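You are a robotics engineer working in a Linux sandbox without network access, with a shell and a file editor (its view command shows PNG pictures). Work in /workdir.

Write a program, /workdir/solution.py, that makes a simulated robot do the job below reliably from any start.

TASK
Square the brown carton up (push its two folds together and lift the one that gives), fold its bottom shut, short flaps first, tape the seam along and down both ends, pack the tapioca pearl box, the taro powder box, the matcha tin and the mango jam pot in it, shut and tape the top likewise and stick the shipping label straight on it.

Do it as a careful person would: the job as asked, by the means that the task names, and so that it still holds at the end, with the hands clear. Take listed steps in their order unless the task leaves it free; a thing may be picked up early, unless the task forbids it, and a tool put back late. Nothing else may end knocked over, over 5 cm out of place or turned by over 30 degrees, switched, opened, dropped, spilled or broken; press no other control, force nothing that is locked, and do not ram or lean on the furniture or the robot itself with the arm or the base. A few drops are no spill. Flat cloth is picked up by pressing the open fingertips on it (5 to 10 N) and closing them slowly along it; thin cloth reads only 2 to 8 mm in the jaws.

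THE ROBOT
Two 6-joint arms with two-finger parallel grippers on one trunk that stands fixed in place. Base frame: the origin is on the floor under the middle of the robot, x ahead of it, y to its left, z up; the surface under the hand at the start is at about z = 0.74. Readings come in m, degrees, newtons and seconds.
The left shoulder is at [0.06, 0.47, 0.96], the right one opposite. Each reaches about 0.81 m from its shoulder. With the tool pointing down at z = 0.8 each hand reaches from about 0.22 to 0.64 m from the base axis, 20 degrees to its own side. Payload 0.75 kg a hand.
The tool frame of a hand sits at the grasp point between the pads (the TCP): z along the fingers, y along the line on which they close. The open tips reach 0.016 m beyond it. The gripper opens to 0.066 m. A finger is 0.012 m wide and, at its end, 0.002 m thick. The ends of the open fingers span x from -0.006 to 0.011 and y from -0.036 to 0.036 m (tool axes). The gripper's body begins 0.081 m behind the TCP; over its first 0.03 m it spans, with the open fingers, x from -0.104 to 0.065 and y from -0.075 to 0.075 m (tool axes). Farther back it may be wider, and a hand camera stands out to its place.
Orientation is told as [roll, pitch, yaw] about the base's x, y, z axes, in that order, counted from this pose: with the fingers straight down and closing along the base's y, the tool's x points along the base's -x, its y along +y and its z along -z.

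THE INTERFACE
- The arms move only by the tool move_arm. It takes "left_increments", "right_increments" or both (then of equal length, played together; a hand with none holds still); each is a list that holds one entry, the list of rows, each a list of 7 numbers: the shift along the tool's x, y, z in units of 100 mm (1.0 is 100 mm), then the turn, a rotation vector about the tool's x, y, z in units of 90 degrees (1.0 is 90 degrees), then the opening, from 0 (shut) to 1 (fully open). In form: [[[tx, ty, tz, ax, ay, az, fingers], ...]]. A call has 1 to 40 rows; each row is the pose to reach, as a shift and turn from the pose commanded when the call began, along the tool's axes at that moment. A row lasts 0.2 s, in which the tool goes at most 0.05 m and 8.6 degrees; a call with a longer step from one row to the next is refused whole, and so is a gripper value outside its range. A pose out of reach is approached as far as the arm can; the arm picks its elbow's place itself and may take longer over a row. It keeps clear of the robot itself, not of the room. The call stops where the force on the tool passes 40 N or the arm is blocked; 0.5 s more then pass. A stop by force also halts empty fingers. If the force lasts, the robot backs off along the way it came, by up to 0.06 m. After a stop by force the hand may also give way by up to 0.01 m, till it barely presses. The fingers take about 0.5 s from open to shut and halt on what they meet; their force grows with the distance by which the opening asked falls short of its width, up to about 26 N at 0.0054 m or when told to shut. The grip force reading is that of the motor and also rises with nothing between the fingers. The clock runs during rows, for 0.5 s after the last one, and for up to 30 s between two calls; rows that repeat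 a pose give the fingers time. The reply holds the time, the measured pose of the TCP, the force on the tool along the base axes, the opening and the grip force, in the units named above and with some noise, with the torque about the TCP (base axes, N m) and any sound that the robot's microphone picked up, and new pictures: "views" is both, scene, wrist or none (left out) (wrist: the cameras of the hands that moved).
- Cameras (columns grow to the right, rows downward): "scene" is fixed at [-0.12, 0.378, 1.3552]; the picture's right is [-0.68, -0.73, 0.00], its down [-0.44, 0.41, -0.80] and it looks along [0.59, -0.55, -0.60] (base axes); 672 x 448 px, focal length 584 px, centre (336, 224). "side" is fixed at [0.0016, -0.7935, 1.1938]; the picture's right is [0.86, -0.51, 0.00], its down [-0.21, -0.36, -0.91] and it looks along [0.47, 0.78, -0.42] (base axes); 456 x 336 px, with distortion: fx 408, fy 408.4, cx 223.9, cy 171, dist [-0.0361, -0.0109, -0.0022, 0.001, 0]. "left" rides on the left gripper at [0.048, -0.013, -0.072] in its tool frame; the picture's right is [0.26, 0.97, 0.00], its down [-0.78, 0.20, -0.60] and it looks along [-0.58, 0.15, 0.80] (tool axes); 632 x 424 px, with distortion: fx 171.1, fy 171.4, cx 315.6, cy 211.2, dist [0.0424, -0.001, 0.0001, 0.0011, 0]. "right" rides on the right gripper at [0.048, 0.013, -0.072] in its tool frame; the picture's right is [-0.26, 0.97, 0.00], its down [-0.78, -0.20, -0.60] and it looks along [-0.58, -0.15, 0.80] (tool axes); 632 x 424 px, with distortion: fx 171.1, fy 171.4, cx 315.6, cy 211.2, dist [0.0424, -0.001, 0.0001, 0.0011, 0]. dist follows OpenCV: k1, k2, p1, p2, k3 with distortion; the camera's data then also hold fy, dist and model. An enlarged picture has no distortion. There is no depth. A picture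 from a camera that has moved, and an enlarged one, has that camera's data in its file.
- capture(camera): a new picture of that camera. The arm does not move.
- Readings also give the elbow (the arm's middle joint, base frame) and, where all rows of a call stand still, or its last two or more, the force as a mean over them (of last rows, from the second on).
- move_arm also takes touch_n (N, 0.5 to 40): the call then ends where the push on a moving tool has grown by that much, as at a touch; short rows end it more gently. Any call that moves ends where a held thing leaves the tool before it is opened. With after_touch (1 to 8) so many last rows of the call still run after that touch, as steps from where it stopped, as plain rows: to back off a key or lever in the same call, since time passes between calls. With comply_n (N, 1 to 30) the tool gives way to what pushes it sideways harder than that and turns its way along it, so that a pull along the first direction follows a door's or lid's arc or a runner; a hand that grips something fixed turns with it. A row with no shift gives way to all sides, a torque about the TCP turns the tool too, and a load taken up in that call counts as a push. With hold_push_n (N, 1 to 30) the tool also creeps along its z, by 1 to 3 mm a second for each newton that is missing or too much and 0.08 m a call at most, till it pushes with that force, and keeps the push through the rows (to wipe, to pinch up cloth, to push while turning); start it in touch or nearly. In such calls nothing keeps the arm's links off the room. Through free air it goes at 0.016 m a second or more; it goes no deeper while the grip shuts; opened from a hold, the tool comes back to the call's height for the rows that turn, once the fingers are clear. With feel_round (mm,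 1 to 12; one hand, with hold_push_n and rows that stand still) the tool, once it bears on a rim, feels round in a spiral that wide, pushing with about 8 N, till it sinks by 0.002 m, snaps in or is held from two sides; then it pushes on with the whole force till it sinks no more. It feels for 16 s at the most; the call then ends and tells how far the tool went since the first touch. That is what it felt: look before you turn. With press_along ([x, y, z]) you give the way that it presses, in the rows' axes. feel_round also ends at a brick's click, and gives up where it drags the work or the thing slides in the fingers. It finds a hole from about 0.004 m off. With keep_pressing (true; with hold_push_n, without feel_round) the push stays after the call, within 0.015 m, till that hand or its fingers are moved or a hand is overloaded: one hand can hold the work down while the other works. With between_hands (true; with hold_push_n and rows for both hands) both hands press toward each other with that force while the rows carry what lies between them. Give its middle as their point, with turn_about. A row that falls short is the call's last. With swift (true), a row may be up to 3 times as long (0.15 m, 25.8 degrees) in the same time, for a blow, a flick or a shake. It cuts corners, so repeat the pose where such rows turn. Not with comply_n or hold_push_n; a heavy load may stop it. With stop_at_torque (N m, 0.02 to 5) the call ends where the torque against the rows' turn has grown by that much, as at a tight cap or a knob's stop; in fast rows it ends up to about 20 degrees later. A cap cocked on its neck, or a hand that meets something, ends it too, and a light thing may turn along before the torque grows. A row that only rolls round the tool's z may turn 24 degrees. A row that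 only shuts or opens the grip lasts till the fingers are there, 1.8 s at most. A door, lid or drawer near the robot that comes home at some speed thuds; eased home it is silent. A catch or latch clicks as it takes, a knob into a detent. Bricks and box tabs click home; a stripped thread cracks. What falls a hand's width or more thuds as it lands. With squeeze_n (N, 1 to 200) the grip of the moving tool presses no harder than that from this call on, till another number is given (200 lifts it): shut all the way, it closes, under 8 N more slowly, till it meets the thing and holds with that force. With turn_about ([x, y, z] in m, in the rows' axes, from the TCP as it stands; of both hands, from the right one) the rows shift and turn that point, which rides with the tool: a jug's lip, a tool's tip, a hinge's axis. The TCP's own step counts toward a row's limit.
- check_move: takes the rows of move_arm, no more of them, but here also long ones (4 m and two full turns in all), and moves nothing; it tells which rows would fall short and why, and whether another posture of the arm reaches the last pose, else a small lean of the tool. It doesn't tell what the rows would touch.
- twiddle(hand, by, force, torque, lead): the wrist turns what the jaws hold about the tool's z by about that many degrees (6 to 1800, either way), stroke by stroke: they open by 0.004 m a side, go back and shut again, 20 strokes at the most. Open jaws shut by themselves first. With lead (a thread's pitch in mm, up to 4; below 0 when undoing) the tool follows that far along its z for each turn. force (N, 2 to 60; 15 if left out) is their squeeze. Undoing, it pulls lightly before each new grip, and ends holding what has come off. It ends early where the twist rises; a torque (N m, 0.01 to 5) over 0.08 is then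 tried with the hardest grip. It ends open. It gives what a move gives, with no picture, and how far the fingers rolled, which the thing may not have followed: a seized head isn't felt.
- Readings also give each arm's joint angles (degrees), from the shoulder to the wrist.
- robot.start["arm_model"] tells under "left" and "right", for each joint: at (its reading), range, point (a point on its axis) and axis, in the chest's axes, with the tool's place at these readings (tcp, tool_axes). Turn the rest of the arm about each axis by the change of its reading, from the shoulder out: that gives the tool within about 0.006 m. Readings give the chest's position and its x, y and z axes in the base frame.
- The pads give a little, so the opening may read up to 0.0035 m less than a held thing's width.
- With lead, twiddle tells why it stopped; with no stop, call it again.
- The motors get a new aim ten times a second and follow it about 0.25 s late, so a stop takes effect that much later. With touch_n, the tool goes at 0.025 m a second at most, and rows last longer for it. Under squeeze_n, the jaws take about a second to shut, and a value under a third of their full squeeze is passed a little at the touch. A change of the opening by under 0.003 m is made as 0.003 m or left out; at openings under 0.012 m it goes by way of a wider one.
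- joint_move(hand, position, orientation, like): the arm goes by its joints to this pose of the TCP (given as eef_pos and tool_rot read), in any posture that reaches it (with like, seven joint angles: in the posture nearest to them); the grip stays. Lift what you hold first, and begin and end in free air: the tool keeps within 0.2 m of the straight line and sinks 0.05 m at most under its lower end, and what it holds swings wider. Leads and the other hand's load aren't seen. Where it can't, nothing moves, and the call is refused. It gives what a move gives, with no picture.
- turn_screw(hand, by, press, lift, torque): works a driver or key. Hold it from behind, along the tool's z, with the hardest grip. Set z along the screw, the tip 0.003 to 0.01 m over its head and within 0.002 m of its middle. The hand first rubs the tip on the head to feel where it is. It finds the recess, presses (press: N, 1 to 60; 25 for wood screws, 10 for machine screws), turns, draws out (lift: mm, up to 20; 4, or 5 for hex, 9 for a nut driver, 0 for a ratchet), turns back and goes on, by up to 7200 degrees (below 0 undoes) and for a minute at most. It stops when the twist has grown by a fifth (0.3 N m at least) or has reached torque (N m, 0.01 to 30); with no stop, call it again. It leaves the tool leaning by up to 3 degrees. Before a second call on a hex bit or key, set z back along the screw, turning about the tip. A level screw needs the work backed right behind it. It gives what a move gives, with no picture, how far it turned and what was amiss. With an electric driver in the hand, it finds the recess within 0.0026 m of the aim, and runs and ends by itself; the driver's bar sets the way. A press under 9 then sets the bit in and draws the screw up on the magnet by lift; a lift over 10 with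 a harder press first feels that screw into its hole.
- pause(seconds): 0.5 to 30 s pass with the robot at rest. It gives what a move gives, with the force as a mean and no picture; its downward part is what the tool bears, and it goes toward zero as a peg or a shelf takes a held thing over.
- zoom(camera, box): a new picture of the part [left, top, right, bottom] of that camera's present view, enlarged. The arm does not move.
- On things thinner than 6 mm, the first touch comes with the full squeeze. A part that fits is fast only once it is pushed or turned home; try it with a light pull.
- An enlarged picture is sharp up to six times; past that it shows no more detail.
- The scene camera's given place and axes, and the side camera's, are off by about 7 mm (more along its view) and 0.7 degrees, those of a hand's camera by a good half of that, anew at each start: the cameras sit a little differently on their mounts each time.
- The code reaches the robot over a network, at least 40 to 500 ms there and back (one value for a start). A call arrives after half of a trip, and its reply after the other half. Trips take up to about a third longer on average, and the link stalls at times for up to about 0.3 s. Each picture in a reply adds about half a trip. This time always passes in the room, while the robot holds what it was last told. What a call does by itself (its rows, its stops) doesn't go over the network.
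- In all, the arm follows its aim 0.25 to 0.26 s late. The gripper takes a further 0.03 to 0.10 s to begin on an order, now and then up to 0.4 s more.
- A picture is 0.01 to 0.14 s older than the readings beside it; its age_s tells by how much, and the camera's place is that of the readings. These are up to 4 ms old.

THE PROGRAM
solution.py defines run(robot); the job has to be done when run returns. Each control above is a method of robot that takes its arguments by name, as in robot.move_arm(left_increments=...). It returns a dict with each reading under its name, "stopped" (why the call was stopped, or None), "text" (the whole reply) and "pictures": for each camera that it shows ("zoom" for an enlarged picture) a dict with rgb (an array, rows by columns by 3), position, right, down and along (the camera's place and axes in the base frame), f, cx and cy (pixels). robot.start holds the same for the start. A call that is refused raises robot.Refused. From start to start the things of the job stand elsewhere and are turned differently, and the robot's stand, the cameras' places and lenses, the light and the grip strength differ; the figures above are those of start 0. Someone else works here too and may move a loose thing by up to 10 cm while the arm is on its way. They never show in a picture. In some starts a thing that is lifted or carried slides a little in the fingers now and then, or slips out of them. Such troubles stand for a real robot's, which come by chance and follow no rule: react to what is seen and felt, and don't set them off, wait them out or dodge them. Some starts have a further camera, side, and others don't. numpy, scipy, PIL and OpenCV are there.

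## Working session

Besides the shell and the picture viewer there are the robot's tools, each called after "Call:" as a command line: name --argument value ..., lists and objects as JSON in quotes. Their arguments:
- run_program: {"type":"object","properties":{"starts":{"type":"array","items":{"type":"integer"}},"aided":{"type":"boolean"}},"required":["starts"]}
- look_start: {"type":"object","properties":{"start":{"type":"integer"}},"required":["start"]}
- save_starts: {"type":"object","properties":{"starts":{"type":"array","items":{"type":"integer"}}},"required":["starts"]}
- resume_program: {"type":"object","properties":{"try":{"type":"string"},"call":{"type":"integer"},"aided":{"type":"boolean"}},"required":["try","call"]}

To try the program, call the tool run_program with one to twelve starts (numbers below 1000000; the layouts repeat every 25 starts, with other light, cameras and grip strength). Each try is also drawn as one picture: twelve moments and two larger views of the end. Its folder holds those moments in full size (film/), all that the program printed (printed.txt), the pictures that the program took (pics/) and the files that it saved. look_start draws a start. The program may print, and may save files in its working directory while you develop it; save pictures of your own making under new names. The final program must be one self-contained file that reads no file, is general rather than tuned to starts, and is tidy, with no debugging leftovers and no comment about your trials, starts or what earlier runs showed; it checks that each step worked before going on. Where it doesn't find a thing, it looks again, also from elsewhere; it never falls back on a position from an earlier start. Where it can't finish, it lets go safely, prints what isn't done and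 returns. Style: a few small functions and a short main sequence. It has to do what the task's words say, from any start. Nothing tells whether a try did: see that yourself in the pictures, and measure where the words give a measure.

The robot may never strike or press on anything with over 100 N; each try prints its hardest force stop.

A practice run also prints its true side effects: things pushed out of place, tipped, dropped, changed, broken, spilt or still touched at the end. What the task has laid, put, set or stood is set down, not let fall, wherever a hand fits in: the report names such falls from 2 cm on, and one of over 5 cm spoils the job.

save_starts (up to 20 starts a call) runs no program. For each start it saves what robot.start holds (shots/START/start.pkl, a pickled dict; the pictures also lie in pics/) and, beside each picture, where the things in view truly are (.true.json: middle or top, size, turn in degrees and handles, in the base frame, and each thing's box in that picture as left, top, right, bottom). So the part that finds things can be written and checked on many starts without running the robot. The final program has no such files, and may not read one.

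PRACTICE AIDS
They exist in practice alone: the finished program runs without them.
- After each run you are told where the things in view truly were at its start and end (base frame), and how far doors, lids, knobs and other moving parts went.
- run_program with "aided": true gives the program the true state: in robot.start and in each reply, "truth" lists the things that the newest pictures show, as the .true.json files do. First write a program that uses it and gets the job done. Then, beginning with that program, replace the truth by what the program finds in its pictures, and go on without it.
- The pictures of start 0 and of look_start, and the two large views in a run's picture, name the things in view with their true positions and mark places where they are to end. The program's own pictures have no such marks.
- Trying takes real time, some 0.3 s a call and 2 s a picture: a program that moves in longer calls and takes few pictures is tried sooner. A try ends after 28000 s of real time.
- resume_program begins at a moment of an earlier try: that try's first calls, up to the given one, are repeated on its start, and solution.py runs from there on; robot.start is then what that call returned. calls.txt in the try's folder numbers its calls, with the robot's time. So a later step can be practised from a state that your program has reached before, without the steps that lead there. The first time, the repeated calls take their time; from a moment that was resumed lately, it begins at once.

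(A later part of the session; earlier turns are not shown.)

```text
truly, parts that move: brown carton left bottom flap turns from 90 (shut) to 0 (open) degrees: 0 at the start, -0.4 to 142.2 on the way, 89.7 at the end; brown carton front bottom flap turns from 90 (shut) to 0 (open) degrees: 0 at the start, -7.7 to 90.5 on the way, 90 at the end; brown carton left wall turns from 90 (shut) to 0 (open) degrees: 2 at the start, 2 to 135 on the way, 89.8 at the end; brown carton back bottom flap turns from 90 (shut) to 0 (open) degrees: 0 at the start, -4.2 to 90.5 on the way, 90 at the end; brown carton back wall turns from 90 (shut) to 0 (open) degrees: 178 at the start, 45 to 178 on the way, 90.2 at the end; brown carton right bottom flap turns from 90 (shut) to 0 (open) degrees: -0 at the start, -0 to 141.6 on the way, 89.7 at the end; brown carton left top flap turns from 90 (shut) to 0 (open) degrees: 0 at the start, -0.3 to 125.5 on the way, 90 at the end; brown carton right wall turns from 90 (shut) to 0 (open) degrees: 2 at the start, 2 to 135 on the way, 89.8 at the end
The carton is packed, taped and labelled.

start 607: the program ran to its end; ended at 1637 s after 709 calls; force stops 0; side effects: none; picture: runs/143_start607/film.png
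truly, at the start (base frame, m): brown carton middle [0.391, -0.183, 0.742], turned -71.0 degrees; tapioca pearl box middle [0.312, 0.067, 0.76], turned 28.0 degrees; brown carton inside top [0.349, -0.198, 0.828], turned -71.0 degrees; taro powder box middle [0.413, 0.025, 0.758], turned -99.0 degrees; matcha tin middle [0.345, 0.171, 0.76], turned -125.0 degrees; mango jam pot middle [0.454, 0.136, 0.76], turned 55.0 degrees; shipping label middle [0.603, 0.04, 0.815], turned -109.0 degrees; brown carton left bottom flap middle [0.294, -0.18, 0.749], turned to 0.0 degrees (shut 90.0, open 0.0); brown carton left wall middle [0.379, -0.15, 0.749], turned to 2.0 degrees (shut 90.0, open 0.0); brown carton front bottom flap middle [0.302, -0.214, 0.742], turned to 0.0 degrees (shut 90.0, open 0.0); brown carton left top flap middle [0.464, -0.12, 0.749], turned to 0.0 degrees (shut 90.0, open 0.0); brown carton front top flap middle [0.479, -0.152, 0.742], turned to 0.0 degrees (shut 90.0, open 0.0); brown carton back bottom flap middle [0.359, -0.374, 0.752], turned to 0.0 degrees (shut 90.0, open 0.0); brown carton back wall middle [0.447, -0.343, 0.752], turned to 178.0 degrees (shut 90.0, open 0.0); label feeder middle [0.627, 0.032, 0.777], turned -109.0 degrees; brown carton right bottom flap middle [0.374, -0.406, 0.745], turned to -0.0 degrees (shut 90.0, open 0.0)
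truly, at the end (base frame, m): brown carton middle [0.394, -0.082, 0.792], turned -38.0 degrees; tapioca pearl box middle [0.415, -0.151, 0.767], turned -45.0 degrees; brown carton inside top [0.341, -0.151, 0.748], turned -38.0 degrees; taro powder box middle [0.321, -0.084, 0.765], turned 142.0 degrees; matcha tin middle [0.361, -0.213, 0.768], turned 153.0 degrees; mango jam pot middle [0.27, -0.142, 0.768], turned 150.0 degrees; shipping label middle [0.366, -0.117, 0.845], turned -128.0 degrees; brown carton right top flap middle [0.404, -0.199, 0.839], turned to 90.0 degrees (shut 90.0, open 0.0); brown carton back top flap middle [0.315, -0.186, 0.843], turned to 90.0 degrees (shut 90.0, open 0.0); brown carton back wall middle [0.289, -0.22, 0.792], turned to 90.3 degrees (shut 90.0, open 0.0); brown carton right wall middle [0.438, -0.225, 0.792], turned to 89.7 degrees (shut 90.0, open 0.0); red tape gun middle [0.412, -0.611, 0.769], turned 23.0 degrees; brown carton front top flap middle [0.368, -0.116, 0.843], turned to 90.3 degrees (shut 90.0, open 0.0); brown carton left top flap middle [0.279, -0.103, 0.839], turned to 90.0 degrees (shut 90.0, open 0.0); brown carton back bottom flap middle [0.315, -0.186, 0.742], turned to 90.0 degrees (shut 90.0, open 0.0); brown carton left wall middle [0.245, -0.077, 0.792], turned to 89.7 degrees (shut 90.0, open 0.0)
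truly, parts that move: brown carton left bottom flap turns from 90 (shut) to 0 (open) degrees: 0 at the start, -0.2 to 140.4 on the way, 89.7 at the end; brown carton left wall turns from 90 (shut) to 0 (open) degrees: 2 at the start, 2 to 135 on the way, 89.7 at the end; brown carton front bottom flap turns from 90 (shut) to 0 (open) degrees: 0 at the start, -7.6 to 90.4 on the way, 90 at the end; brown carton left top flap turns from 90 (shut) to 0 (open) degrees: 0 at the start, -0.1 to 125.5 on the way, 90 at the end; brown carton front top flap turns from 90 (shut) to 0 (open) degrees: 0 at the start, -4.7 to 90.3 on the way, 90.3 at the end; brown carton back bottom flap turns from 90 (shut) to 0 (open) degrees: 0 at the start, -4.1 to 90.4 on the way, 90 at the end; brown carton back wall turns from 90 (shut) to 0 (open) degrees: 178 at the start, 45 to 178 on the way, 90.3 at the end; brown carton right bottom flap turns from 90 (shut) to 0 (open) degrees: -0 at the start, -0.2 to 139.5 on the way, 89.7 at the end
Trying again: the taro powder box is not where it was.
The carton is packed, taped and labelled.

start 609: the program ran to its end; ended at 1682 s after 694 calls; force stops 0; side effects: none; picture: runs/143_start609/film.png
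truly, at the start (base frame, m): brown carton middle [0.39, -0.105, 0.742], turned -90.0 degrees; tapioca pearl box middle [0.25, 0.088, 0.76], turned -162.0 degrees; brown carton inside top [0.345, -0.105, 0.828], turned -90.0 degrees; taro powder box middle [0.399, 0.269, 0.758], turned 6.0 degrees; matcha tin middle [0.445, 0.09, 0.76], turned -90.0 degrees; mango jam pot middle [0.379, 0.181, 0.76], turned -120.0 degrees; shipping label middle [0.555, 0.14, 0.815], turned -90.0 degrees; brown carton left bottom flap middle [0.3, -0.07, 0.749], turned to 0.0 degrees (shut 90.0, open 0.0); brown carton left wall middle [0.39, -0.07, 0.749], turned to 2.0 degrees (shut 90.0, open 0.0); brown carton front bottom flap middle [0.296, -0.105, 0.742], turned to 0.0 degrees (shut 90.0, open 0.0); brown carton left top flap middle [0.48, -0.07, 0.749], turned to 0.0 degrees (shut 90.0, open 0.0); brown carton front top flap middle [0.484, -0.105, 0.742], turned to 0.0 degrees (shut 90.0, open 0.0); brown carton back bottom flap middle [0.296, -0.275, 0.752], turned to 0.0 degrees (shut 90.0, open 0.0); label feeder middle [0.581, 0.14, 0.777], turned -90.0 degrees; brown carton back wall middle [0.39, -0.275, 0.752], turned to 178.0 degrees (shut 90.0, open 0.0); brown carton right bottom flap middle [0.3, -0.31, 0.745], turned to -0.0 degrees (shut 90.0, open 0.0)
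truly, at the end (base frame, m): brown carton middle [0.396, -0.092, 0.792], turned -37.0 degrees; tapioca pearl box middle [0.415, -0.162, 0.767], turned 142.0 degrees; brown carton inside top [0.344, -0.161, 0.748], turned -37.0 degrees; taro powder box middle [0.324, -0.095, 0.765], turned 144.0 degrees; matcha tin middle [0.361, -0.222, 0.768], turned -158.0 degrees; mango jam pot middle [0.277, -0.155, 0.768], turned -25.0 degrees; shipping label middle [0.369, -0.127, 0.845], turned -128.0 degrees; brown carton right top flap middle [0.406, -0.208, 0.839], turned to 90.0 degrees (shut 90.0, open 0.0); red tape gun middle [0.415, -0.516, 0.769], turned 9.0 degrees; brown carton back top flap middle [0.316, -0.195, 0.843], turned to 90.0 degrees (shut 90.0, open 0.0); brown carton back wall middle [0.29, -0.229, 0.792], turned to 89.5 degrees (shut 90.0, open 0.0); brown carton right wall middle [0.44, -0.235, 0.792], turned to 90.5 degrees (shut 90.0, open 0.0); brown carton front top flap middle [0.37, -0.127, 0.843], turned to 90.3 degrees (shut 90.0, open 0.0); label feeder middle [0.581, 0.14, 0.777], turned -90.0 degrees; brown carton right bottom flap middle [0.406, -0.208, 0.745], turned to 89.7 degrees (shut 90.0, open 0.0); brown carton left top flap middle [0.28, -0.114, 0.839], turned to 90.0 degrees (shut 90.0, open 0.0)
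truly, parts that move: brown carton left bottom flap turns from 90 (shut) to 0 (open) degrees: 0 at the start, -0.6 to 139.9 on the way, 89.7 at the end; brown carton left wall turns from 90 (shut) to 0 (open) degrees: 2 at the start, 2 to 135 on the way, 90.5 at the end; brown carton front bottom flap turns from 90 (shut) to 0 (open) degrees: 0 at the start, -7.2 to 90.4 on the way, 90 at the end; brown carton left top flap turns from 90 (shut) to 0 (open) degrees: 0 at the start, 0 to 125.5 on the way, 90 at the end; brown carton front top flap turns from 90 (shut) to 0 (open) degrees: 0 at the start, -4.8 to 90.3 on the way, 90.3 at the end; brown carton back bottom flap turns from 90 (shut) to 0 (open) degrees: 0 at the start, -4.3 to 90.4 on the way, 90 at the end; brown carton back wall turns from 90 (shut) to 0 (open) degrees: 178 at the start, 45 to 178 on the way, 89.5 at the end; brown carton right bottom flap turns from 90 (shut) to 0 (open) degrees: -0 at the start, -0 to 139.5 on the way, 89.7 at the end
Trying again: an arm was stopped.
The carton is packed, taped and labelled.

start 610: the program ran to its end; ended at 1419 s after 636 calls; force stops 0; side effects: none; picture: runs/143_start610/film.png
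truly, at the start (base frame, m): brown carton middle [0.466, -0.115, 0.742], turned -90.0 degrees; tapioca pearl box middle [0.535, 0.059, 0.76], turned 0.0 degrees; brown carton inside top [0.422, -0.115, 0.828], turned -90.0 degrees; taro powder box middle [0.463, 0.322, 0.758], turned -72.0 degrees; matcha tin middle [0.562, 0.185, 0.76], turned -155.0 degrees; mango jam pot middle [0.341, 0.191, 0.76], turned -175.0 degrees; shipping label middle [0.653, 0.184, 0.815], turned -95.0 degrees; brown carton left bottom flap middle [0.377, -0.079, 0.749], turned to 0.0 degrees (shut 90.0, open 0.0); brown carton front bottom flap middle [0.373, -0.115, 0.742], turned to 0.0 degrees (shut 90.0, open 0.0); brown carton back bottom flap middle [0.372, -0.284, 0.752], turned to 0.0 degrees (shut 90.0, open 0.0); brown carton left wall middle [0.467, -0.08, 0.749], turned to 2.0 degrees (shut 90.0, open 0.0); brown carton back wall middle [0.466, -0.285, 0.752], turned to 178.0 degrees (shut 90.0, open 0.0); brown carton left top flap middle [0.556, -0.08, 0.749], turned to 0.0 degrees (shut 90.0, open 0.0); brown carton front top flap middle [0.56, -0.115, 0.742], turned to 0.0 degrees (shut 90.0, open 0.0); brown carton back top flap middle [0.56, -0.285, 0.752], turned to 0.0 degrees (shut 90.0, open 0.0); label feeder middle [0.679, 0.182, 0.777], turned -95.0 degrees
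truly, at the end (base frame, m): brown carton middle [0.398, -0.088, 0.792], turned -41.0 degrees; tapioca pearl box middle [0.414, -0.16, 0.767], turned -42.0 degrees; brown carton inside top [0.341, -0.153, 0.748], turned -41.0 degrees; taro powder box middle [0.331, -0.086, 0.765], turned -37.0 degrees; matcha tin middle [0.357, -0.217, 0.768], turned 30.0 degrees; mango jam pot middle [0.275, -0.144, 0.768], turned -67.0 degrees; shipping label middle [0.371, -0.123, 0.846], turned -133.0 degrees; brown carton right top flap middle [0.4, -0.205, 0.839], turned to 90.0 degrees (shut 90.0, open 0.0); brown carton back top flap middle [0.312, -0.186, 0.843], turned to 90.1 degrees (shut 90.0, open 0.0); brown carton right wall middle [0.433, -0.233, 0.792], turned to 89.8 degrees (shut 90.0, open 0.0); brown carton back wall middle [0.284, -0.219, 0.792], turned to 90.2 degrees (shut 90.0, open 0.0); red tape gun middle [0.499, -0.498, 0.769], turned 17.0 degrees; brown carton front top flap middle [0.369, -0.12, 0.843], turned to 90.3 degrees (shut 90.0, open 0.0); brown carton left top flap middle [0.282, -0.102, 0.839], turned to 90.0 degrees (shut 90.0, open 0.0); brown carton back bottom flap middle [0.312, -0.186, 0.742], turned to 90.0 degrees (shut 90.0, open 0.0); brown carton left wall middle [0.249, -0.073, 0.792], turned to 89.8 degrees (shut 90.0, open 0.0)
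truly, parts that move: brown carton left bottom flap turns from 90 (shut) to 0 (open) degrees: 0 at the start, -0.7 to 139.8 on the way, 89.7 at the end; brown carton front bottom flap turns from 90 (shut) to 0 (open) degrees: 0 at the start, -6.8 to 90.4 on the way, 90 at the end; brown carton back bottom flap turns from 90 (shut) to 0 (open) degrees: 0 at the start, -4.3 to 90.4 on the way, 90 at the end; brown carton left wall turns from 90 (shut) to 0 (open) degrees: 2 at the start, 2 to 135 on the way, 89.8 at the end; brown carton back wall turns from 90 (shut) to 0 (open) degrees: 178 at the start, 45 to 178 on the way, 90.2 at the end; brown carton left top flap turns from 90 (shut) to 0 (open) degrees: 0 at the start, 0 to 125.5 on the way, 90 at the end; brown carton front top flap turns from 90 (shut) to 0 (open) degrees: 0 at the start, -5.4 to 90.3 on the way, 90.3 at the end; brown carton back top flap turns from 90 (shut) to 0 (open) degrees: 0 at the start, -2.4 to 90.3 on the way, 90.1 at the end
The carton is packed, taped and labelled.

start 611: the program ran to its end; ended at 1429 s after 662 calls; force stops 0; side effects: none; picture: runs/143_start611/film.png
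truly, at the start (base frame, m): brown carton middle [0.351, -0.109, 0.742], turned -81.0 degrees; tapioca pearl box middle [0.471, 0.086, 0.76], turned 93.0 degrees; brown carton inside top [0.307, -0.117, 0.828], turned -81.0 degrees; taro powder box middle [0.355, 0.346, 0.758], turned -26.0 degrees; matcha tin middle [0.327, 0.196, 0.76], turned 133.0 degrees; mango jam pot middle [0.374, 0.091, 0.76], turned -83.0 degrees; shipping label middle [0.577, 0.166, 0.815], turned -80.0 degrees; brown carton left wall middle [0.345, -0.075, 0.749], turned to 2.0 degrees (shut 90.0, open 0.0); brown carton left bottom flap middle [0.257, -0.089, 0.749], turned to 0.0 degrees (shut 90.0, open 0.0); brown carton left top flap middle [0.434, -0.06, 0.749], turned to 0.0 degrees (shut 90.0, open 0.0); brown carton front bottom flap middle [0.259, -0.125, 0.742], turned to 0.0 degrees (shut 90.0, open 0.0); brown carton front top flap middle [0.444, -0.094, 0.742], turned to 0.0 degrees (shut 90.0, open 0.0); brown carton back wall middle [0.379, -0.277, 0.752], turned to 178.0 degrees (shut 90.0, open 0.0); brown carton back bottom flap middle [0.286, -0.292, 0.752], turned to 0.0 degrees (shut 90.0, open 0.0); brown carton back top flap middle [0.471, -0.261, 0.752], turned to 0.0 degrees (shut 90.0, open 0.0); brown carton right wall middle [0.385, -0.312, 0.745], turned to 2.0 degrees (shut 90.0, open 0.0)
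truly, at the end (base frame, m): brown carton middle [0.402, -0.083, 0.792], turned -37.0 degrees; tapioca pearl box middle [0.426, -0.151, 0.767], turned -43.0 degrees; brown carton inside top [0.35, -0.152, 0.748], turned -37.0 degrees; taro powder box middle [0.33, -0.085, 0.765], turned 143.0 degrees; matcha tin middle [0.369, -0.216, 0.768], turned 53.0 degrees; mango jam pot middle [0.282, -0.146, 0.768], turned 27.0 degrees; shipping label middle [0.375, -0.119, 0.845], turned -128.0 degrees; brown carton right top flap middle [0.412, -0.2, 0.839], turned to 90.0 degrees (shut 90.0, open 0.0); brown carton back top flap middle [0.324, -0.187, 0.843], turned to 90.0 degrees (shut 90.0, open 0.0); red tape gun middle [0.424, -0.559, 0.769], turned -3.0 degrees; brown carton back wall middle [0.297, -0.221, 0.792], turned to 90.3 degrees (shut 90.0, open 0.0); brown carton right wall middle [0.446, -0.226, 0.792], turned to 89.7 degrees (shut 90.0, open 0.0); brown carton front top flap middle [0.376, -0.117, 0.843], turned to 90.3 degrees (shut 90.0, open 0.0); label feeder middle [0.602, 0.17, 0.777], turned -81.0 degrees; brown carton right bottom flap middle [0.412, -0.2, 0.745], turned to 89.7 degrees (shut 90.0, open 0.0); brown carton left top flap middle [0.287, -0.104, 0.839], turned to 90.0 degrees (shut 90.0, open 0.0)
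truly, parts that move: brown carton left wall turns from 90 (shut) to 0 (open) degrees: 2 at the start, 2 to 135 on the way, 89.7 at the end; brown carton left bottom flap turns from 90 (shut) to 0 (open) degrees: 0 at the start, -0.9 to 143.4 on the way, 89.7 at the end; brown carton left top flap turns from 90 (shut) to 0 (open) degrees: 0 at the start, 0 to 125.5 on the way, 90 at the end; brown carton front bottom flap turns from 90 (shut) to 0 (open) degrees: 0 at the start, -7.8 to 90.5 on the way, 90 at the end; brown carton front top flap turns from 90 (shut) to 0 (open) degrees: 0 at the start, -5.8 to 90.3 on the way, 90.3 at the end; brown carton back wall turns from 90 (shut) to 0 (open) degrees: 178 at the start, 45 to 178 on the way, 90.3 at the end; brown carton back bottom flap turns from 90 (shut) to 0 (open) degrees: 0 at the start, -4.8 to 90.6 on the way, 90 at the end; brown carton back top flap turns from 90 (shut) to 0 (open) degrees: 0 at the start, -2.3 to 90.3 on the way, 90 at the end
The carton is packed, taped and labelled.

start 615: the program ran to its end; ended at 1680 s after 707 calls; force stops 0; side effects: none; picture: runs/143_start615/film.png
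truly, at the start (base frame, m): brown carton middle [0.43, -0.181, 0.742], turned -73.0 degrees; tapioca pearl box middle [0.554, 0.233, 0.76], turned 4.0 degrees; brown carton inside top [0.388, -0.194, 0.828], turned -73.0 degrees; taro powder box middle [0.365, 0.037, 0.758], turned 128.0 degrees; matcha tin middle [0.632, -0.084, 0.76], turned 42.0 degrees; mango jam pot middle [0.324, 0.145, 0.76], turned 70.0 degrees; shipping label middle [0.576, 0.063, 0.815], turned -80.0 degrees; brown carton left bottom flap middle [0.334, -0.173, 0.749], turned to 0.0 degrees (shut 90.0, open 0.0); brown carton front bottom flap middle [0.34, -0.208, 0.742], turned to 0.0 degrees (shut 90.0, open 0.0); brown carton left wall middle [0.42, -0.147, 0.749], turned to 2.0 degrees (shut 90.0, open 0.0); brown carton back bottom flap middle [0.389, -0.371, 0.752], turned to 0.0 degrees (shut 90.0, open 0.0); brown carton back wall middle [0.479, -0.344, 0.752], turned to 178.0 degrees (shut 90.0, open 0.0); brown carton left top flap middle [0.507, -0.122, 0.749], turned to 0.0 degrees (shut 90.0, open 0.0); brown carton right bottom flap middle [0.403, -0.403, 0.745], turned to -0.0 degrees (shut 90.0, open 0.0); brown carton front top flap middle [0.52, -0.154, 0.742], turned to 0.0 degrees (shut 90.0, open 0.0); brown carton right wall middle [0.489, -0.378, 0.745], turned to 2.0 degrees (shut 90.0, open 0.0)
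truly, at the end (base frame, m): brown carton middle [0.389, -0.088, 0.792], turned -38.0 degrees; tapioca pearl box middle [0.413, -0.16, 0.767], turned 134.0 degrees; brown carton inside top [0.335, -0.156, 0.748], turned -38.0 degrees; taro powder box middle [0.317, -0.089, 0.765], turned 141.0 degrees; matcha tin middle [0.354, -0.221, 0.768], turned -26.0 degrees; mango jam pot middle [0.267, -0.148, 0.768], turned 150.0 degrees; shipping label middle [0.362, -0.123, 0.845], turned -130.0 degrees; brown carton right top flap middle [0.397, -0.206, 0.839], turned to 90.0 degrees (shut 90.0, open 0.0); brown carton back top flap middle [0.31, -0.192, 0.843], turned to 90.0 degrees (shut 90.0, open 0.0); brown carton right wall middle [0.432, -0.233, 0.792], turned to 89.0 degrees (shut 90.0, open 0.0); brown carton back wall middle [0.283, -0.226, 0.792], turned to 91.0 degrees (shut 90.0, open 0.0); brown carton front top flap middle [0.362, -0.122, 0.843], turned to 90.3 degrees (shut 90.0, open 0.0); red tape gun middle [0.535, -0.557, 0.769], turned 32.0 degrees; brown carton left top flap middle [0.274, -0.108, 0.839], turned to 90.0 degrees (shut 90.0, open 0.0); brown carton back bottom flap middle [0.31, -0.192, 0.742], turned to 90.0 degrees (shut 90.0, open 0.0); label feeder middle [0.601, 0.068, 0.777], turned -80.0 degrees
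truly, parts that move: brown carton left bottom flap turns from 90 (shut) to 0 (open) degrees: 0 at the start, 0 to 139.6 on the way, 89.7 at the end; brown carton front bottom flap turns from 90 (shut) to 0 (open) degrees: 0 at the start, -6.3 to 90.4 on the way, 90 at the end; brown carton left wall turns from 90 (shut) to 0 (open) degrees: 2 at the start, 2 to 135 on the way, 89 at the end; brown carton back bottom flap turns from 90 (shut) to 0 (open) degrees: 0 at the start, -4.5 to 90.4 on the way, 90 at the end; brown carton back wall turns from 90 (shut) to 0 (open) degrees: 178 at the start, 45 to 178 on the way, 91 at the end; brown carton left top flap turns from 90 (shut) to 0 (open) degrees: 0 at the start, -0.9 to 125.5 on the way, 90 at the end; brown carton right bottom flap turns from 90 (shut) to 0 (open) degrees: -0 at the start, -2.2 to 138.7 on the way, 89.7 at the end; brown carton front top flap turns from 90 (shut) to 0 (open) degrees: 0 at the start, -6.8 to 90.3 on the way, 90.3 at the end
Trying again: an arm was stopped.
The carton is packed, taped and labelled.

start 617: the program ran to its end; ended at 1890 s after 809 calls; force stops 0; side effects: none; picture: runs/143_start617/film.png
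truly, at the start (base frame, m): brown carton middle [0.505, -0.151, 0.742], turned -87.0 degrees; tapioca pearl box middle [0.399, 0.216, 0.76], turned 129.0 degrees; brown carton inside top [0.46, -0.153, 0.828], turned -87.0 degrees; taro powder box middle [0.538, 0.078, 0.758], turned 83.0 degrees; matcha tin middle [0.621, 0.297, 0.76], turned 153.0 degrees; mango jam pot middle [0.359, 0.091, 0.76], turned -119.0 degrees; shipping label middle [0.65, 0.131, 0.815], turned -65.0 degrees; water globe middle [0.41, 0.84, 0.789], turned -90.0 degrees; brown carton left bottom flap middle [0.413, -0.121, 0.749], turned to 0.0 degrees (shut 90.0, open 0.0); brown carton front bottom flap middle [0.411, -0.156, 0.742], turned to 0.0 degrees (shut 90.0, open 0.0); brown carton left wall middle [0.503, -0.116, 0.749], turned to 2.0 degrees (shut 90.0, open 0.0); coffee cylinder middle [0.39, 0.955, 0.787], turned -90.0 degrees; brown carton back bottom flap middle [0.419, -0.325, 0.752], turned to 0.0 degrees (shut 90.0, open 0.0); globe lid middle [0.54, 0.85, 0.748], turned -90.0 degrees; brown carton back wall middle [0.513, -0.321, 0.752], turned to 178.0 degrees (shut 90.0, open 0.0); brown carton left top flap middle [0.593, -0.111, 0.749], turned to 0.0 degrees (shut 90.0, open 0.0)
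truly, at the end (base frame, m): brown carton middle [0.397, -0.082, 0.792], turned -36.0 degrees; tapioca pearl box middle [0.423, -0.15, 0.767], turned -42.0 degrees; brown carton inside top [0.346, -0.152, 0.748], turned -36.0 degrees; taro powder box middle [0.328, -0.087, 0.765], turned -36.0 degrees; matcha tin middle [0.37, -0.217, 0.768], turned 117.0 degrees; mango jam pot middle [0.279, -0.148, 0.768], turned -38.0 degrees; shipping label middle [0.371, -0.115, 0.845], turned -129.0 degrees; brown carton right top flap middle [0.411, -0.199, 0.839], turned to 90.0 degrees (shut 90.0, open 0.0); brown carton back top flap middle [0.322, -0.188, 0.843], turned to 90.1 degrees (shut 90.0, open 0.0); red tape gun middle [0.479, -0.523, 0.769], turned 19.0 degrees; brown carton back wall middle [0.297, -0.223, 0.792], turned to 90.5 degrees (shut 90.0, open 0.0); brown carton right wall middle [0.446, -0.224, 0.792], turned to 89.5 degrees (shut 90.0, open 0.0); brown carton front top flap middle [0.372, -0.117, 0.843], turned to 90.3 degrees (shut 90.0, open 0.0); brown carton left top flap middle [0.283, -0.106, 0.839], turned to 90.0 degrees (shut 90.0, open 0.0); brown carton back bottom flap middle [0.322, -0.188, 0.742], turned to 90.0 degrees (shut 90.0, open 0.0); brown carton left wall middle [0.248, -0.081, 0.792], turned to 89.5 degrees (shut 90.0, open 0.0)
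truly, parts that move: brown carton left bottom flap turns from 90 (shut) to 0 (open) degrees: 0 at the start, -1.1 to 142.8 on the way, 89.7 at the end; brown carton front bottom flap turns from 90 (shut) to 0 (open) degrees: 0 at the start, -7.3 to 90.5 on the way, 90 at the end; brown carton left wall turns from 90 (shut) to 0 (open) degrees: 2 at the start, 2 to 135 on the way, 89.5 at the end; brown carton back bottom flap turns from 90 (shut) to 0 (open) degrees: 0 at the start, -4.3 to 90.4 on the way, 90 at the end; brown carton back wall turns from 90 (shut) to 0 (open) degrees: 178 at the start, 45 to 178 on the way, 90.5 at the end; brown carton left top flap turns from 90 (shut) to 0 (open) degrees: 0 at the start, 0 to 125.5 on the way, 90 at the end; brown carton front top flap turns from 90 (shut) to 0 (open) degrees: 0 at the start, -5.6 to 90.3 on the way, 90.3 at the end; brown carton back top flap turns from 90 (shut) to 0 (open) degrees: 0 at the start, -3.4 to 90.3 on the way, 90.1 at the end
Trying again: the tape does not stick.
The carton is packed, taped and labelled.

start 619: the program ran to its end; ended at 1721 s after 702 calls; force stops 0; side effects: none; picture: runs/143_start619/film.png
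truly, at the start (base frame, m): brown carton middle [0.44, -0.105, 0.742], turned -90.0 degrees; tapioca pearl box middle [0.34, 0.072, 0.76], turned -75.0 degrees; brown carton inside top [0.395, -0.105, 0.828], turned -90.0 degrees; taro powder box middle [0.453, 0.104, 0.758], turned 110.0 degrees; matcha tin middle [0.36, 0.214, 0.76], turned -53.0 degrees; mango jam pot middle [0.457, 0.226, 0.76], turned -172.0 degrees; shipping label middle [0.605, 0.14, 0.815], turned -90.0 degrees; brown carton front bottom flap middle [0.346, -0.105, 0.742], turned to 0.0 degrees (shut 90.0, open 0.0); brown carton left bottom flap middle [0.35, -0.07, 0.749], turned to 0.0 degrees (shut 90.0, open 0.0); brown carton back bottom flap middle [0.346, -0.275, 0.752], turned to 0.0 degrees (shut 90.0, open 0.0); brown carton left wall middle [0.44, -0.07, 0.749], turned to 2.0 degrees (shut 90.0, open 0.0); brown carton back wall middle [0.44, -0.275, 0.752], turned to 178.0 degrees (shut 90.0, open 0.0); brown carton left top flap middle [0.53, -0.07, 0.749], turned to 0.0 degrees (shut 90.0, open 0.0); brown carton front top flap middle [0.534, -0.105, 0.742], turned to 0.0 degrees (shut 90.0, open 0.0); brown carton back top flap middle [0.534, -0.275, 0.752], turned to 0.0 degrees (shut 90.0, open 0.0); label feeder middle [0.631, 0.14, 0.777], turned -90.0 degrees
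truly, at the end (base frame, m): brown carton middle [0.402, -0.078, 0.792], turned -35.0 degrees; tapioca pearl box middle [0.428, -0.146, 0.767], turned 138.0 degrees; brown carton inside top [0.353, -0.149, 0.748], turned -35.0 degrees; taro powder box middle [0.335, -0.087, 0.765], turned 146.0 degrees; matcha tin middle [0.377, -0.213, 0.768], turned -133.0 degrees; mango jam pot middle [0.288, -0.147, 0.768], turned -59.0 degrees; shipping label middle [0.375, -0.116, 0.845], turned -126.0 degrees; brown carton back top flap middle [0.329, -0.186, 0.843], turned to 90.0 degrees (shut 90.0, open 0.0); brown carton right top flap middle [0.418, -0.195, 0.839], turned to 90.0 degrees (shut 90.0, open 0.0); red tape gun middle [0.466, -0.519, 0.769], turned 9.0 degrees; brown carton back wall middle [0.305, -0.222, 0.792], turned to 90.5 degrees (shut 90.0, open 0.0); brown carton right wall middle [0.454, -0.219, 0.792], turned to 89.5 degrees (shut 90.0, open 0.0); brown carton front top flap middle [0.378, -0.113, 0.843], turned to 90.3 degrees (shut 90.0, open 0.0); brown carton left top flap middle [0.289, -0.105, 0.839], turned to 90.0 degrees (shut 90.0, open 0.0); brown carton back bottom flap middle [0.329, -0.186, 0.742], turned to 90.0 degrees (shut 90.0, open 0.0); label feeder middle [0.631, 0.14, 0.777], turned -90.0 degrees
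truly, parts that move: brown carton front bottom flap turns from 90 (shut) to 0 (open) degrees: 0 at the start, -7.1 to 90.4 on the way, 90 at the end; brown carton left bottom flap turns from 90 (shut) to 0 (open) degrees: 0 at the start, -1 to 143.5 on the way, 89.7 at the end; brown carton back bottom flap turns from 90 (shut) to 0 (open) degrees: 0 at the start, -3.9 to 90.5 on the way, 90 at the end; brown carton left wall turns from 90 (shut) to 0 (open) degrees: 2 at the start, 2 to 135 on the way, 89.5 at the end; brown carton back wall turns from 90 (shut) to 0 (open) degrees: 178 at the start, 45 to 178 on the way, 90.5 at the end; brown carton left top flap turns from 90 (shut) to 0 (open) degrees: 0 at the start, 0 to 125.5 on the way, 90 at the end; brown carton front top flap turns from 90 (shut) to 0 (open) degrees: 0 at the start, -5 to 90.3 on the way, 90.3 at the end; brown carton back top flap turns from 90 (shut) to 0 (open) degrees: 0 at the start, -2.4 to 90.3 on the way, 90 at the end
Trying again: the taro powder box is not where it was.
The carton is packed, taped and labelled.

start 620: the program ran to its end; ended at 1517 s after 648 calls; force stops 0; side effects: none; picture: runs/143_start620/film.png
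truly, at the start (base frame, m): brown carton middle [0.423, -0.142, 0.742], turned -60.0 degrees; tapioca pearl box middle [0.3, 0.129, 0.76], turned -70.0 degrees; brown carton inside top [0.384, -0.165, 0.828], turned -60.0 degrees; taro powder box middle [0.418, 0.182, 0.758], turned 100.0 degrees; matcha tin middle [0.534, 0.153, 0.76], turned 130.0 degrees; mango jam pot middle [0.514, 0.299, 0.76], turned -112.0 degrees; shipping label middle [0.656, 0.104, 0.815], turned -80.0 degrees; brown carton left bottom flap middle [0.327, -0.157, 0.749], turned to 0.0 degrees (shut 90.0, open 0.0); brown carton left wall middle [0.405, -0.112, 0.749], turned to 2.0 degrees (shut 90.0, open 0.0); brown carton front bottom flap middle [0.342, -0.19, 0.742], turned to 0.0 degrees (shut 90.0, open 0.0); brown carton left top flap middle [0.483, -0.066, 0.749], turned to 0.0 degrees (shut 90.0, open 0.0); brown carton front top flap middle [0.504, -0.095, 0.742], turned to 0.0 degrees (shut 90.0, open 0.0); brown carton back bottom flap middle [0.428, -0.336, 0.752], turned to 0.0 degrees (shut 90.0, open 0.0); brown carton back wall middle [0.509, -0.289, 0.752], turned to 178.0 degrees (shut 90.0, open 0.0); brown carton right bottom flap middle [0.449, -0.365, 0.745], turned to -0.0 degrees (shut 90.0, open 0.0); brown carton right wall middle [0.527, -0.319, 0.745], turned to 2.0 degrees (shut 90.0, open 0.0)
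truly, at the end (base frame, m): brown carton middle [0.406, -0.078, 0.792], turned -35.0 degrees; tapioca pearl box middle [0.427, -0.148, 0.767], turned 144.0 degrees; brown carton inside top [0.356, -0.149, 0.748], turned -35.0 degrees; taro powder box middle [0.335, -0.084, 0.765], turned 144.0 degrees; matcha tin middle [0.378, -0.212, 0.768], turned 49.0 degrees; mango jam pot middle [0.289, -0.147, 0.768], turned -15.0 degrees; shipping label middle [0.379, -0.118, 0.845], turned -127.0 degrees; brown carton right top flap middle [0.421, -0.195, 0.839], turned to 90.0 degrees (shut 90.0, open 0.0); brown carton back top flap middle [0.332, -0.185, 0.843], turned to 90.0 degrees (shut 90.0, open 0.0); red tape gun middle [0.433, -0.539, 0.769], turned 2.0 degrees; brown carton back wall middle [0.307, -0.221, 0.792], turned to 90.3 degrees (shut 90.0, open 0.0); brown carton right wall middle [0.456, -0.22, 0.792], turned to 89.7 degrees (shut 90.0, open 0.0); brown carton front top flap middle [0.381, -0.113, 0.843], turned to 90.3 degrees (shut 90.0, open 0.0); brown carton left top flap middle [0.292, -0.104, 0.839], turned to 90.0 degrees (shut 90.0, open 0.0); brown carton back bottom flap middle [0.332, -0.185, 0.742], turned to 90.0 degrees (shut 90.0, open 0.0); brown carton left wall middle [0.257, -0.079, 0.792], turned to 89.7 degrees (shut 90.0, open 0.0)
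truly, parts that move: brown carton left bottom flap turns from 90 (shut) to 0 (open) degrees: 0 at the start, -0.6 to 141.6 on the way, 89.7 at the end; brown carton left wall turns from 90 (shut) to 0 (open) degrees: 2 at the start, 2 to 135 on the way, 89.7 at the end; brown carton front bottom flap turns from 90 (shut) to 0 (open) degrees: 0 at the start, -7.4 to 90.5 on the way, 90 at the end; brown carton left top flap turns from 90 (shut) to 0 (open) degrees: 0 at the start, 0 to 125.5 on the way, 90 at the end; brown carton front top flap turns from 90 (shut) to 0 (open) degrees: 0 at the start, -5.4 to 90.3 on the way, 90.3 at the end; brown carton back bottom flap turns from 90 (shut) to 0 (open) degrees: 0 at the start, -4.2 to 90.5 on the way, 90 at the end; brown carton back wall turns from 90 (shut) to 0 (open) degrees: 178 at the start, 45 to 178 on the way, 90.3 at the end; brown carton right bottom flap turns from 90 (shut) to 0 (open) degrees: -0 at the start, -3.7 to 139 on the way, 89.7 at the end
The carton is packed, taped and labelled.

start 621: the program ran to its end; ended at 2529 s after 971 calls; force stops 0; side effects: none; picture: runs/143_start621/film.png
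truly, at the start (base frame, m): brown carton middle [0.44, -0.055, 0.742], turned -90.0 degrees; tapioca pearl box middle [0.486, 0.232, 0.76], turned 38.0 degrees; brown carton inside top [0.395, -0.055, 0.828], turned -90.0 degrees; taro powder box middle [0.477, 0.341, 0.758], turned 94.0 degrees; matcha tin middle [0.516, 0.12, 0.76], turned 89.0 degrees; mango jam pot middle [0.383, 0.266, 0.76], turned -119.0 degrees; shipping label middle [0.605, 0.19, 0.815], turned -90.0 degrees; brown carton left bottom flap middle [0.35, -0.02, 0.749], turned to 0.0 degrees (shut 90.0, open 0.0); brown carton front bottom flap middle [0.346, -0.055, 0.742], turned to 0.0 degrees (shut 90.0, open 0.0); brown carton back bottom flap middle [0.346, -0.225, 0.752], turned to 0.0 degrees (shut 90.0, open 0.0); brown carton left wall middle [0.44, -0.02, 0.749], turned to 2.0 degrees (shut 90.0, open 0.0); brown carton right bottom flap middle [0.35, -0.26, 0.745], turned to -0.0 degrees (shut 90.0, open 0.0); brown carton back wall middle [0.44, -0.225, 0.752], turned to 178.0 degrees (shut 90.0, open 0.0); brown carton right wall middle [0.44, -0.26, 0.745], turned to 2.0 degrees (shut 90.0, open 0.0); brown carton left top flap middle [0.53, -0.02, 0.749], turned to 0.0 degrees (shut 90.0, open 0.0); brown carton front top flap middle [0.534, -0.055, 0.742], turned to 0.0 degrees (shut 90.0, open 0.0)
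truly, at the end (base frame, m): brown carton middle [0.38, -0.083, 0.876], turned 141.0 degrees; tapioca pearl box middle [0.486, 0.232, 0.76], turned 38.0 degrees; brown carton inside top [0.326, -0.151, 0.921], turned 141.0 degrees; taro powder box middle [0.477, 0.341, 0.758], turned 94.0 degrees; matcha tin middle [0.516, 0.12, 0.76], turned 89.0 degrees; mango jam pot middle [0.383, 0.266, 0.76], turned -119.0 degrees; shipping label middle [0.605, 0.19, 0.815], turned -90.0 degrees; brown carton right bottom flap middle [0.265, -0.102, 0.925], turned to 87.6 degrees (shut 90.0, open 0.0); brown carton front bottom flap middle [0.358, -0.11, 0.953], turned to 53.3 degrees (shut 90.0, open 0.0); brown carton right wall middle [0.231, -0.075, 0.876], turned to 90.1 degrees (shut 90.0, open 0.0); brown carton back bottom flap middle [0.294, -0.192, 0.953], turned to 53.5 degrees (shut 90.0, open 0.0); brown carton back wall middle [0.272, -0.219, 0.876], turned to 89.9 degrees (shut 90.0, open 0.0); brown carton left bottom flap middle [0.387, -0.2, 0.925], turned to 87.7 degrees (shut 90.0, open 0.0); brown carton right top flap middle [0.231, -0.075, 0.787], turned to 0.2 degrees (shut 90.0, open 0.0); brown carton front top flap middle [0.379, -0.084, 0.783], turned to 1.4 degrees (shut 90.0, open 0.0); brown carton left wall middle [0.421, -0.227, 0.876], turned to 90.1 degrees (shut 90.0, open 0.0)
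truly, parts that move: brown carton left bottom flap turns from 90 (shut) to 0 (open) degrees: 0 at the start, -0.6 to 142 on the way, 87.7 at the end; brown carton front bottom flap turns from 90 (shut) to 0 (open) degrees: 0 at the start, -7.7 to 90.4 on the way, 53.3 at the end; brown carton back bottom flap turns from 90 (shut) to 0 (open) degrees: 0 at the start, -4.5 to 90.4 on the way, 53.5 at the end; brown carton left wall turns from 90 (shut) to 0 (open) degrees: 2 at the start, 2 to 135 on the way, 90.1 at the end; brown carton right bottom flap turns from 90 (shut) to 0 (open) degrees: -0 at the start, -0 to 134.3 on the way, 87.6 at the end; brown carton back wall turns from 90 (shut) to 0 (open) degrees: 178 at the start, 45 to 178 on the way, 89.9 at the end; brown carton right wall turns from 90 (shut) to 0 (open) degrees: 2 at the start, 2 to 135 on the way, 90.1 at the end; brown carton left top flap turns from 90 (shut) to 0 (open) degrees: 0 at the start, 0 to 0.1 on the way, 0 at the end
Trying again: an arm was stopped.
Trying again: the tape gun is not to be seen.
Trying again: the tape gun is not to be seen.
Trying again: the tape gun is not to be seen.
Trying again: the tape gun is not to be seen.
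Trying again: the tape gun is not to be seen.
Trying again: the tape gun is not to be seen.
Trying again: the tape gun is not to be seen.
Trying again: the tape gun is not to be seen.
Trying again: the tape gun is not to be seen.
Trying again: the tape gun is not to be seen.
Trying again: the tape gun is not to be seen.
Gave up: the tape gun is not to be seen. Not done: shut and tape the bottom; lay the tape gun aside; tip the carton over; stand it upright; bring it into place; pack the tapioca pearl box; pack the taro powder box; pack the matcha tin; pack the mango jam pot; fold the short top flaps; shut and tape the top; put the tape gun back; stick the label on.
```

```bash
cd /workdir
grep -n joint_move runs/143_start621/calls.txt | head -3; grep joint_move runs/143_start617/calls.txt | head; python3 tools/ends.py tmp/e143.png $(cd runs; ls -d 143_* | grep -v 621)
```

```text
250:250 559.9 s joint_move
275:275 623.6 s joint_move
```

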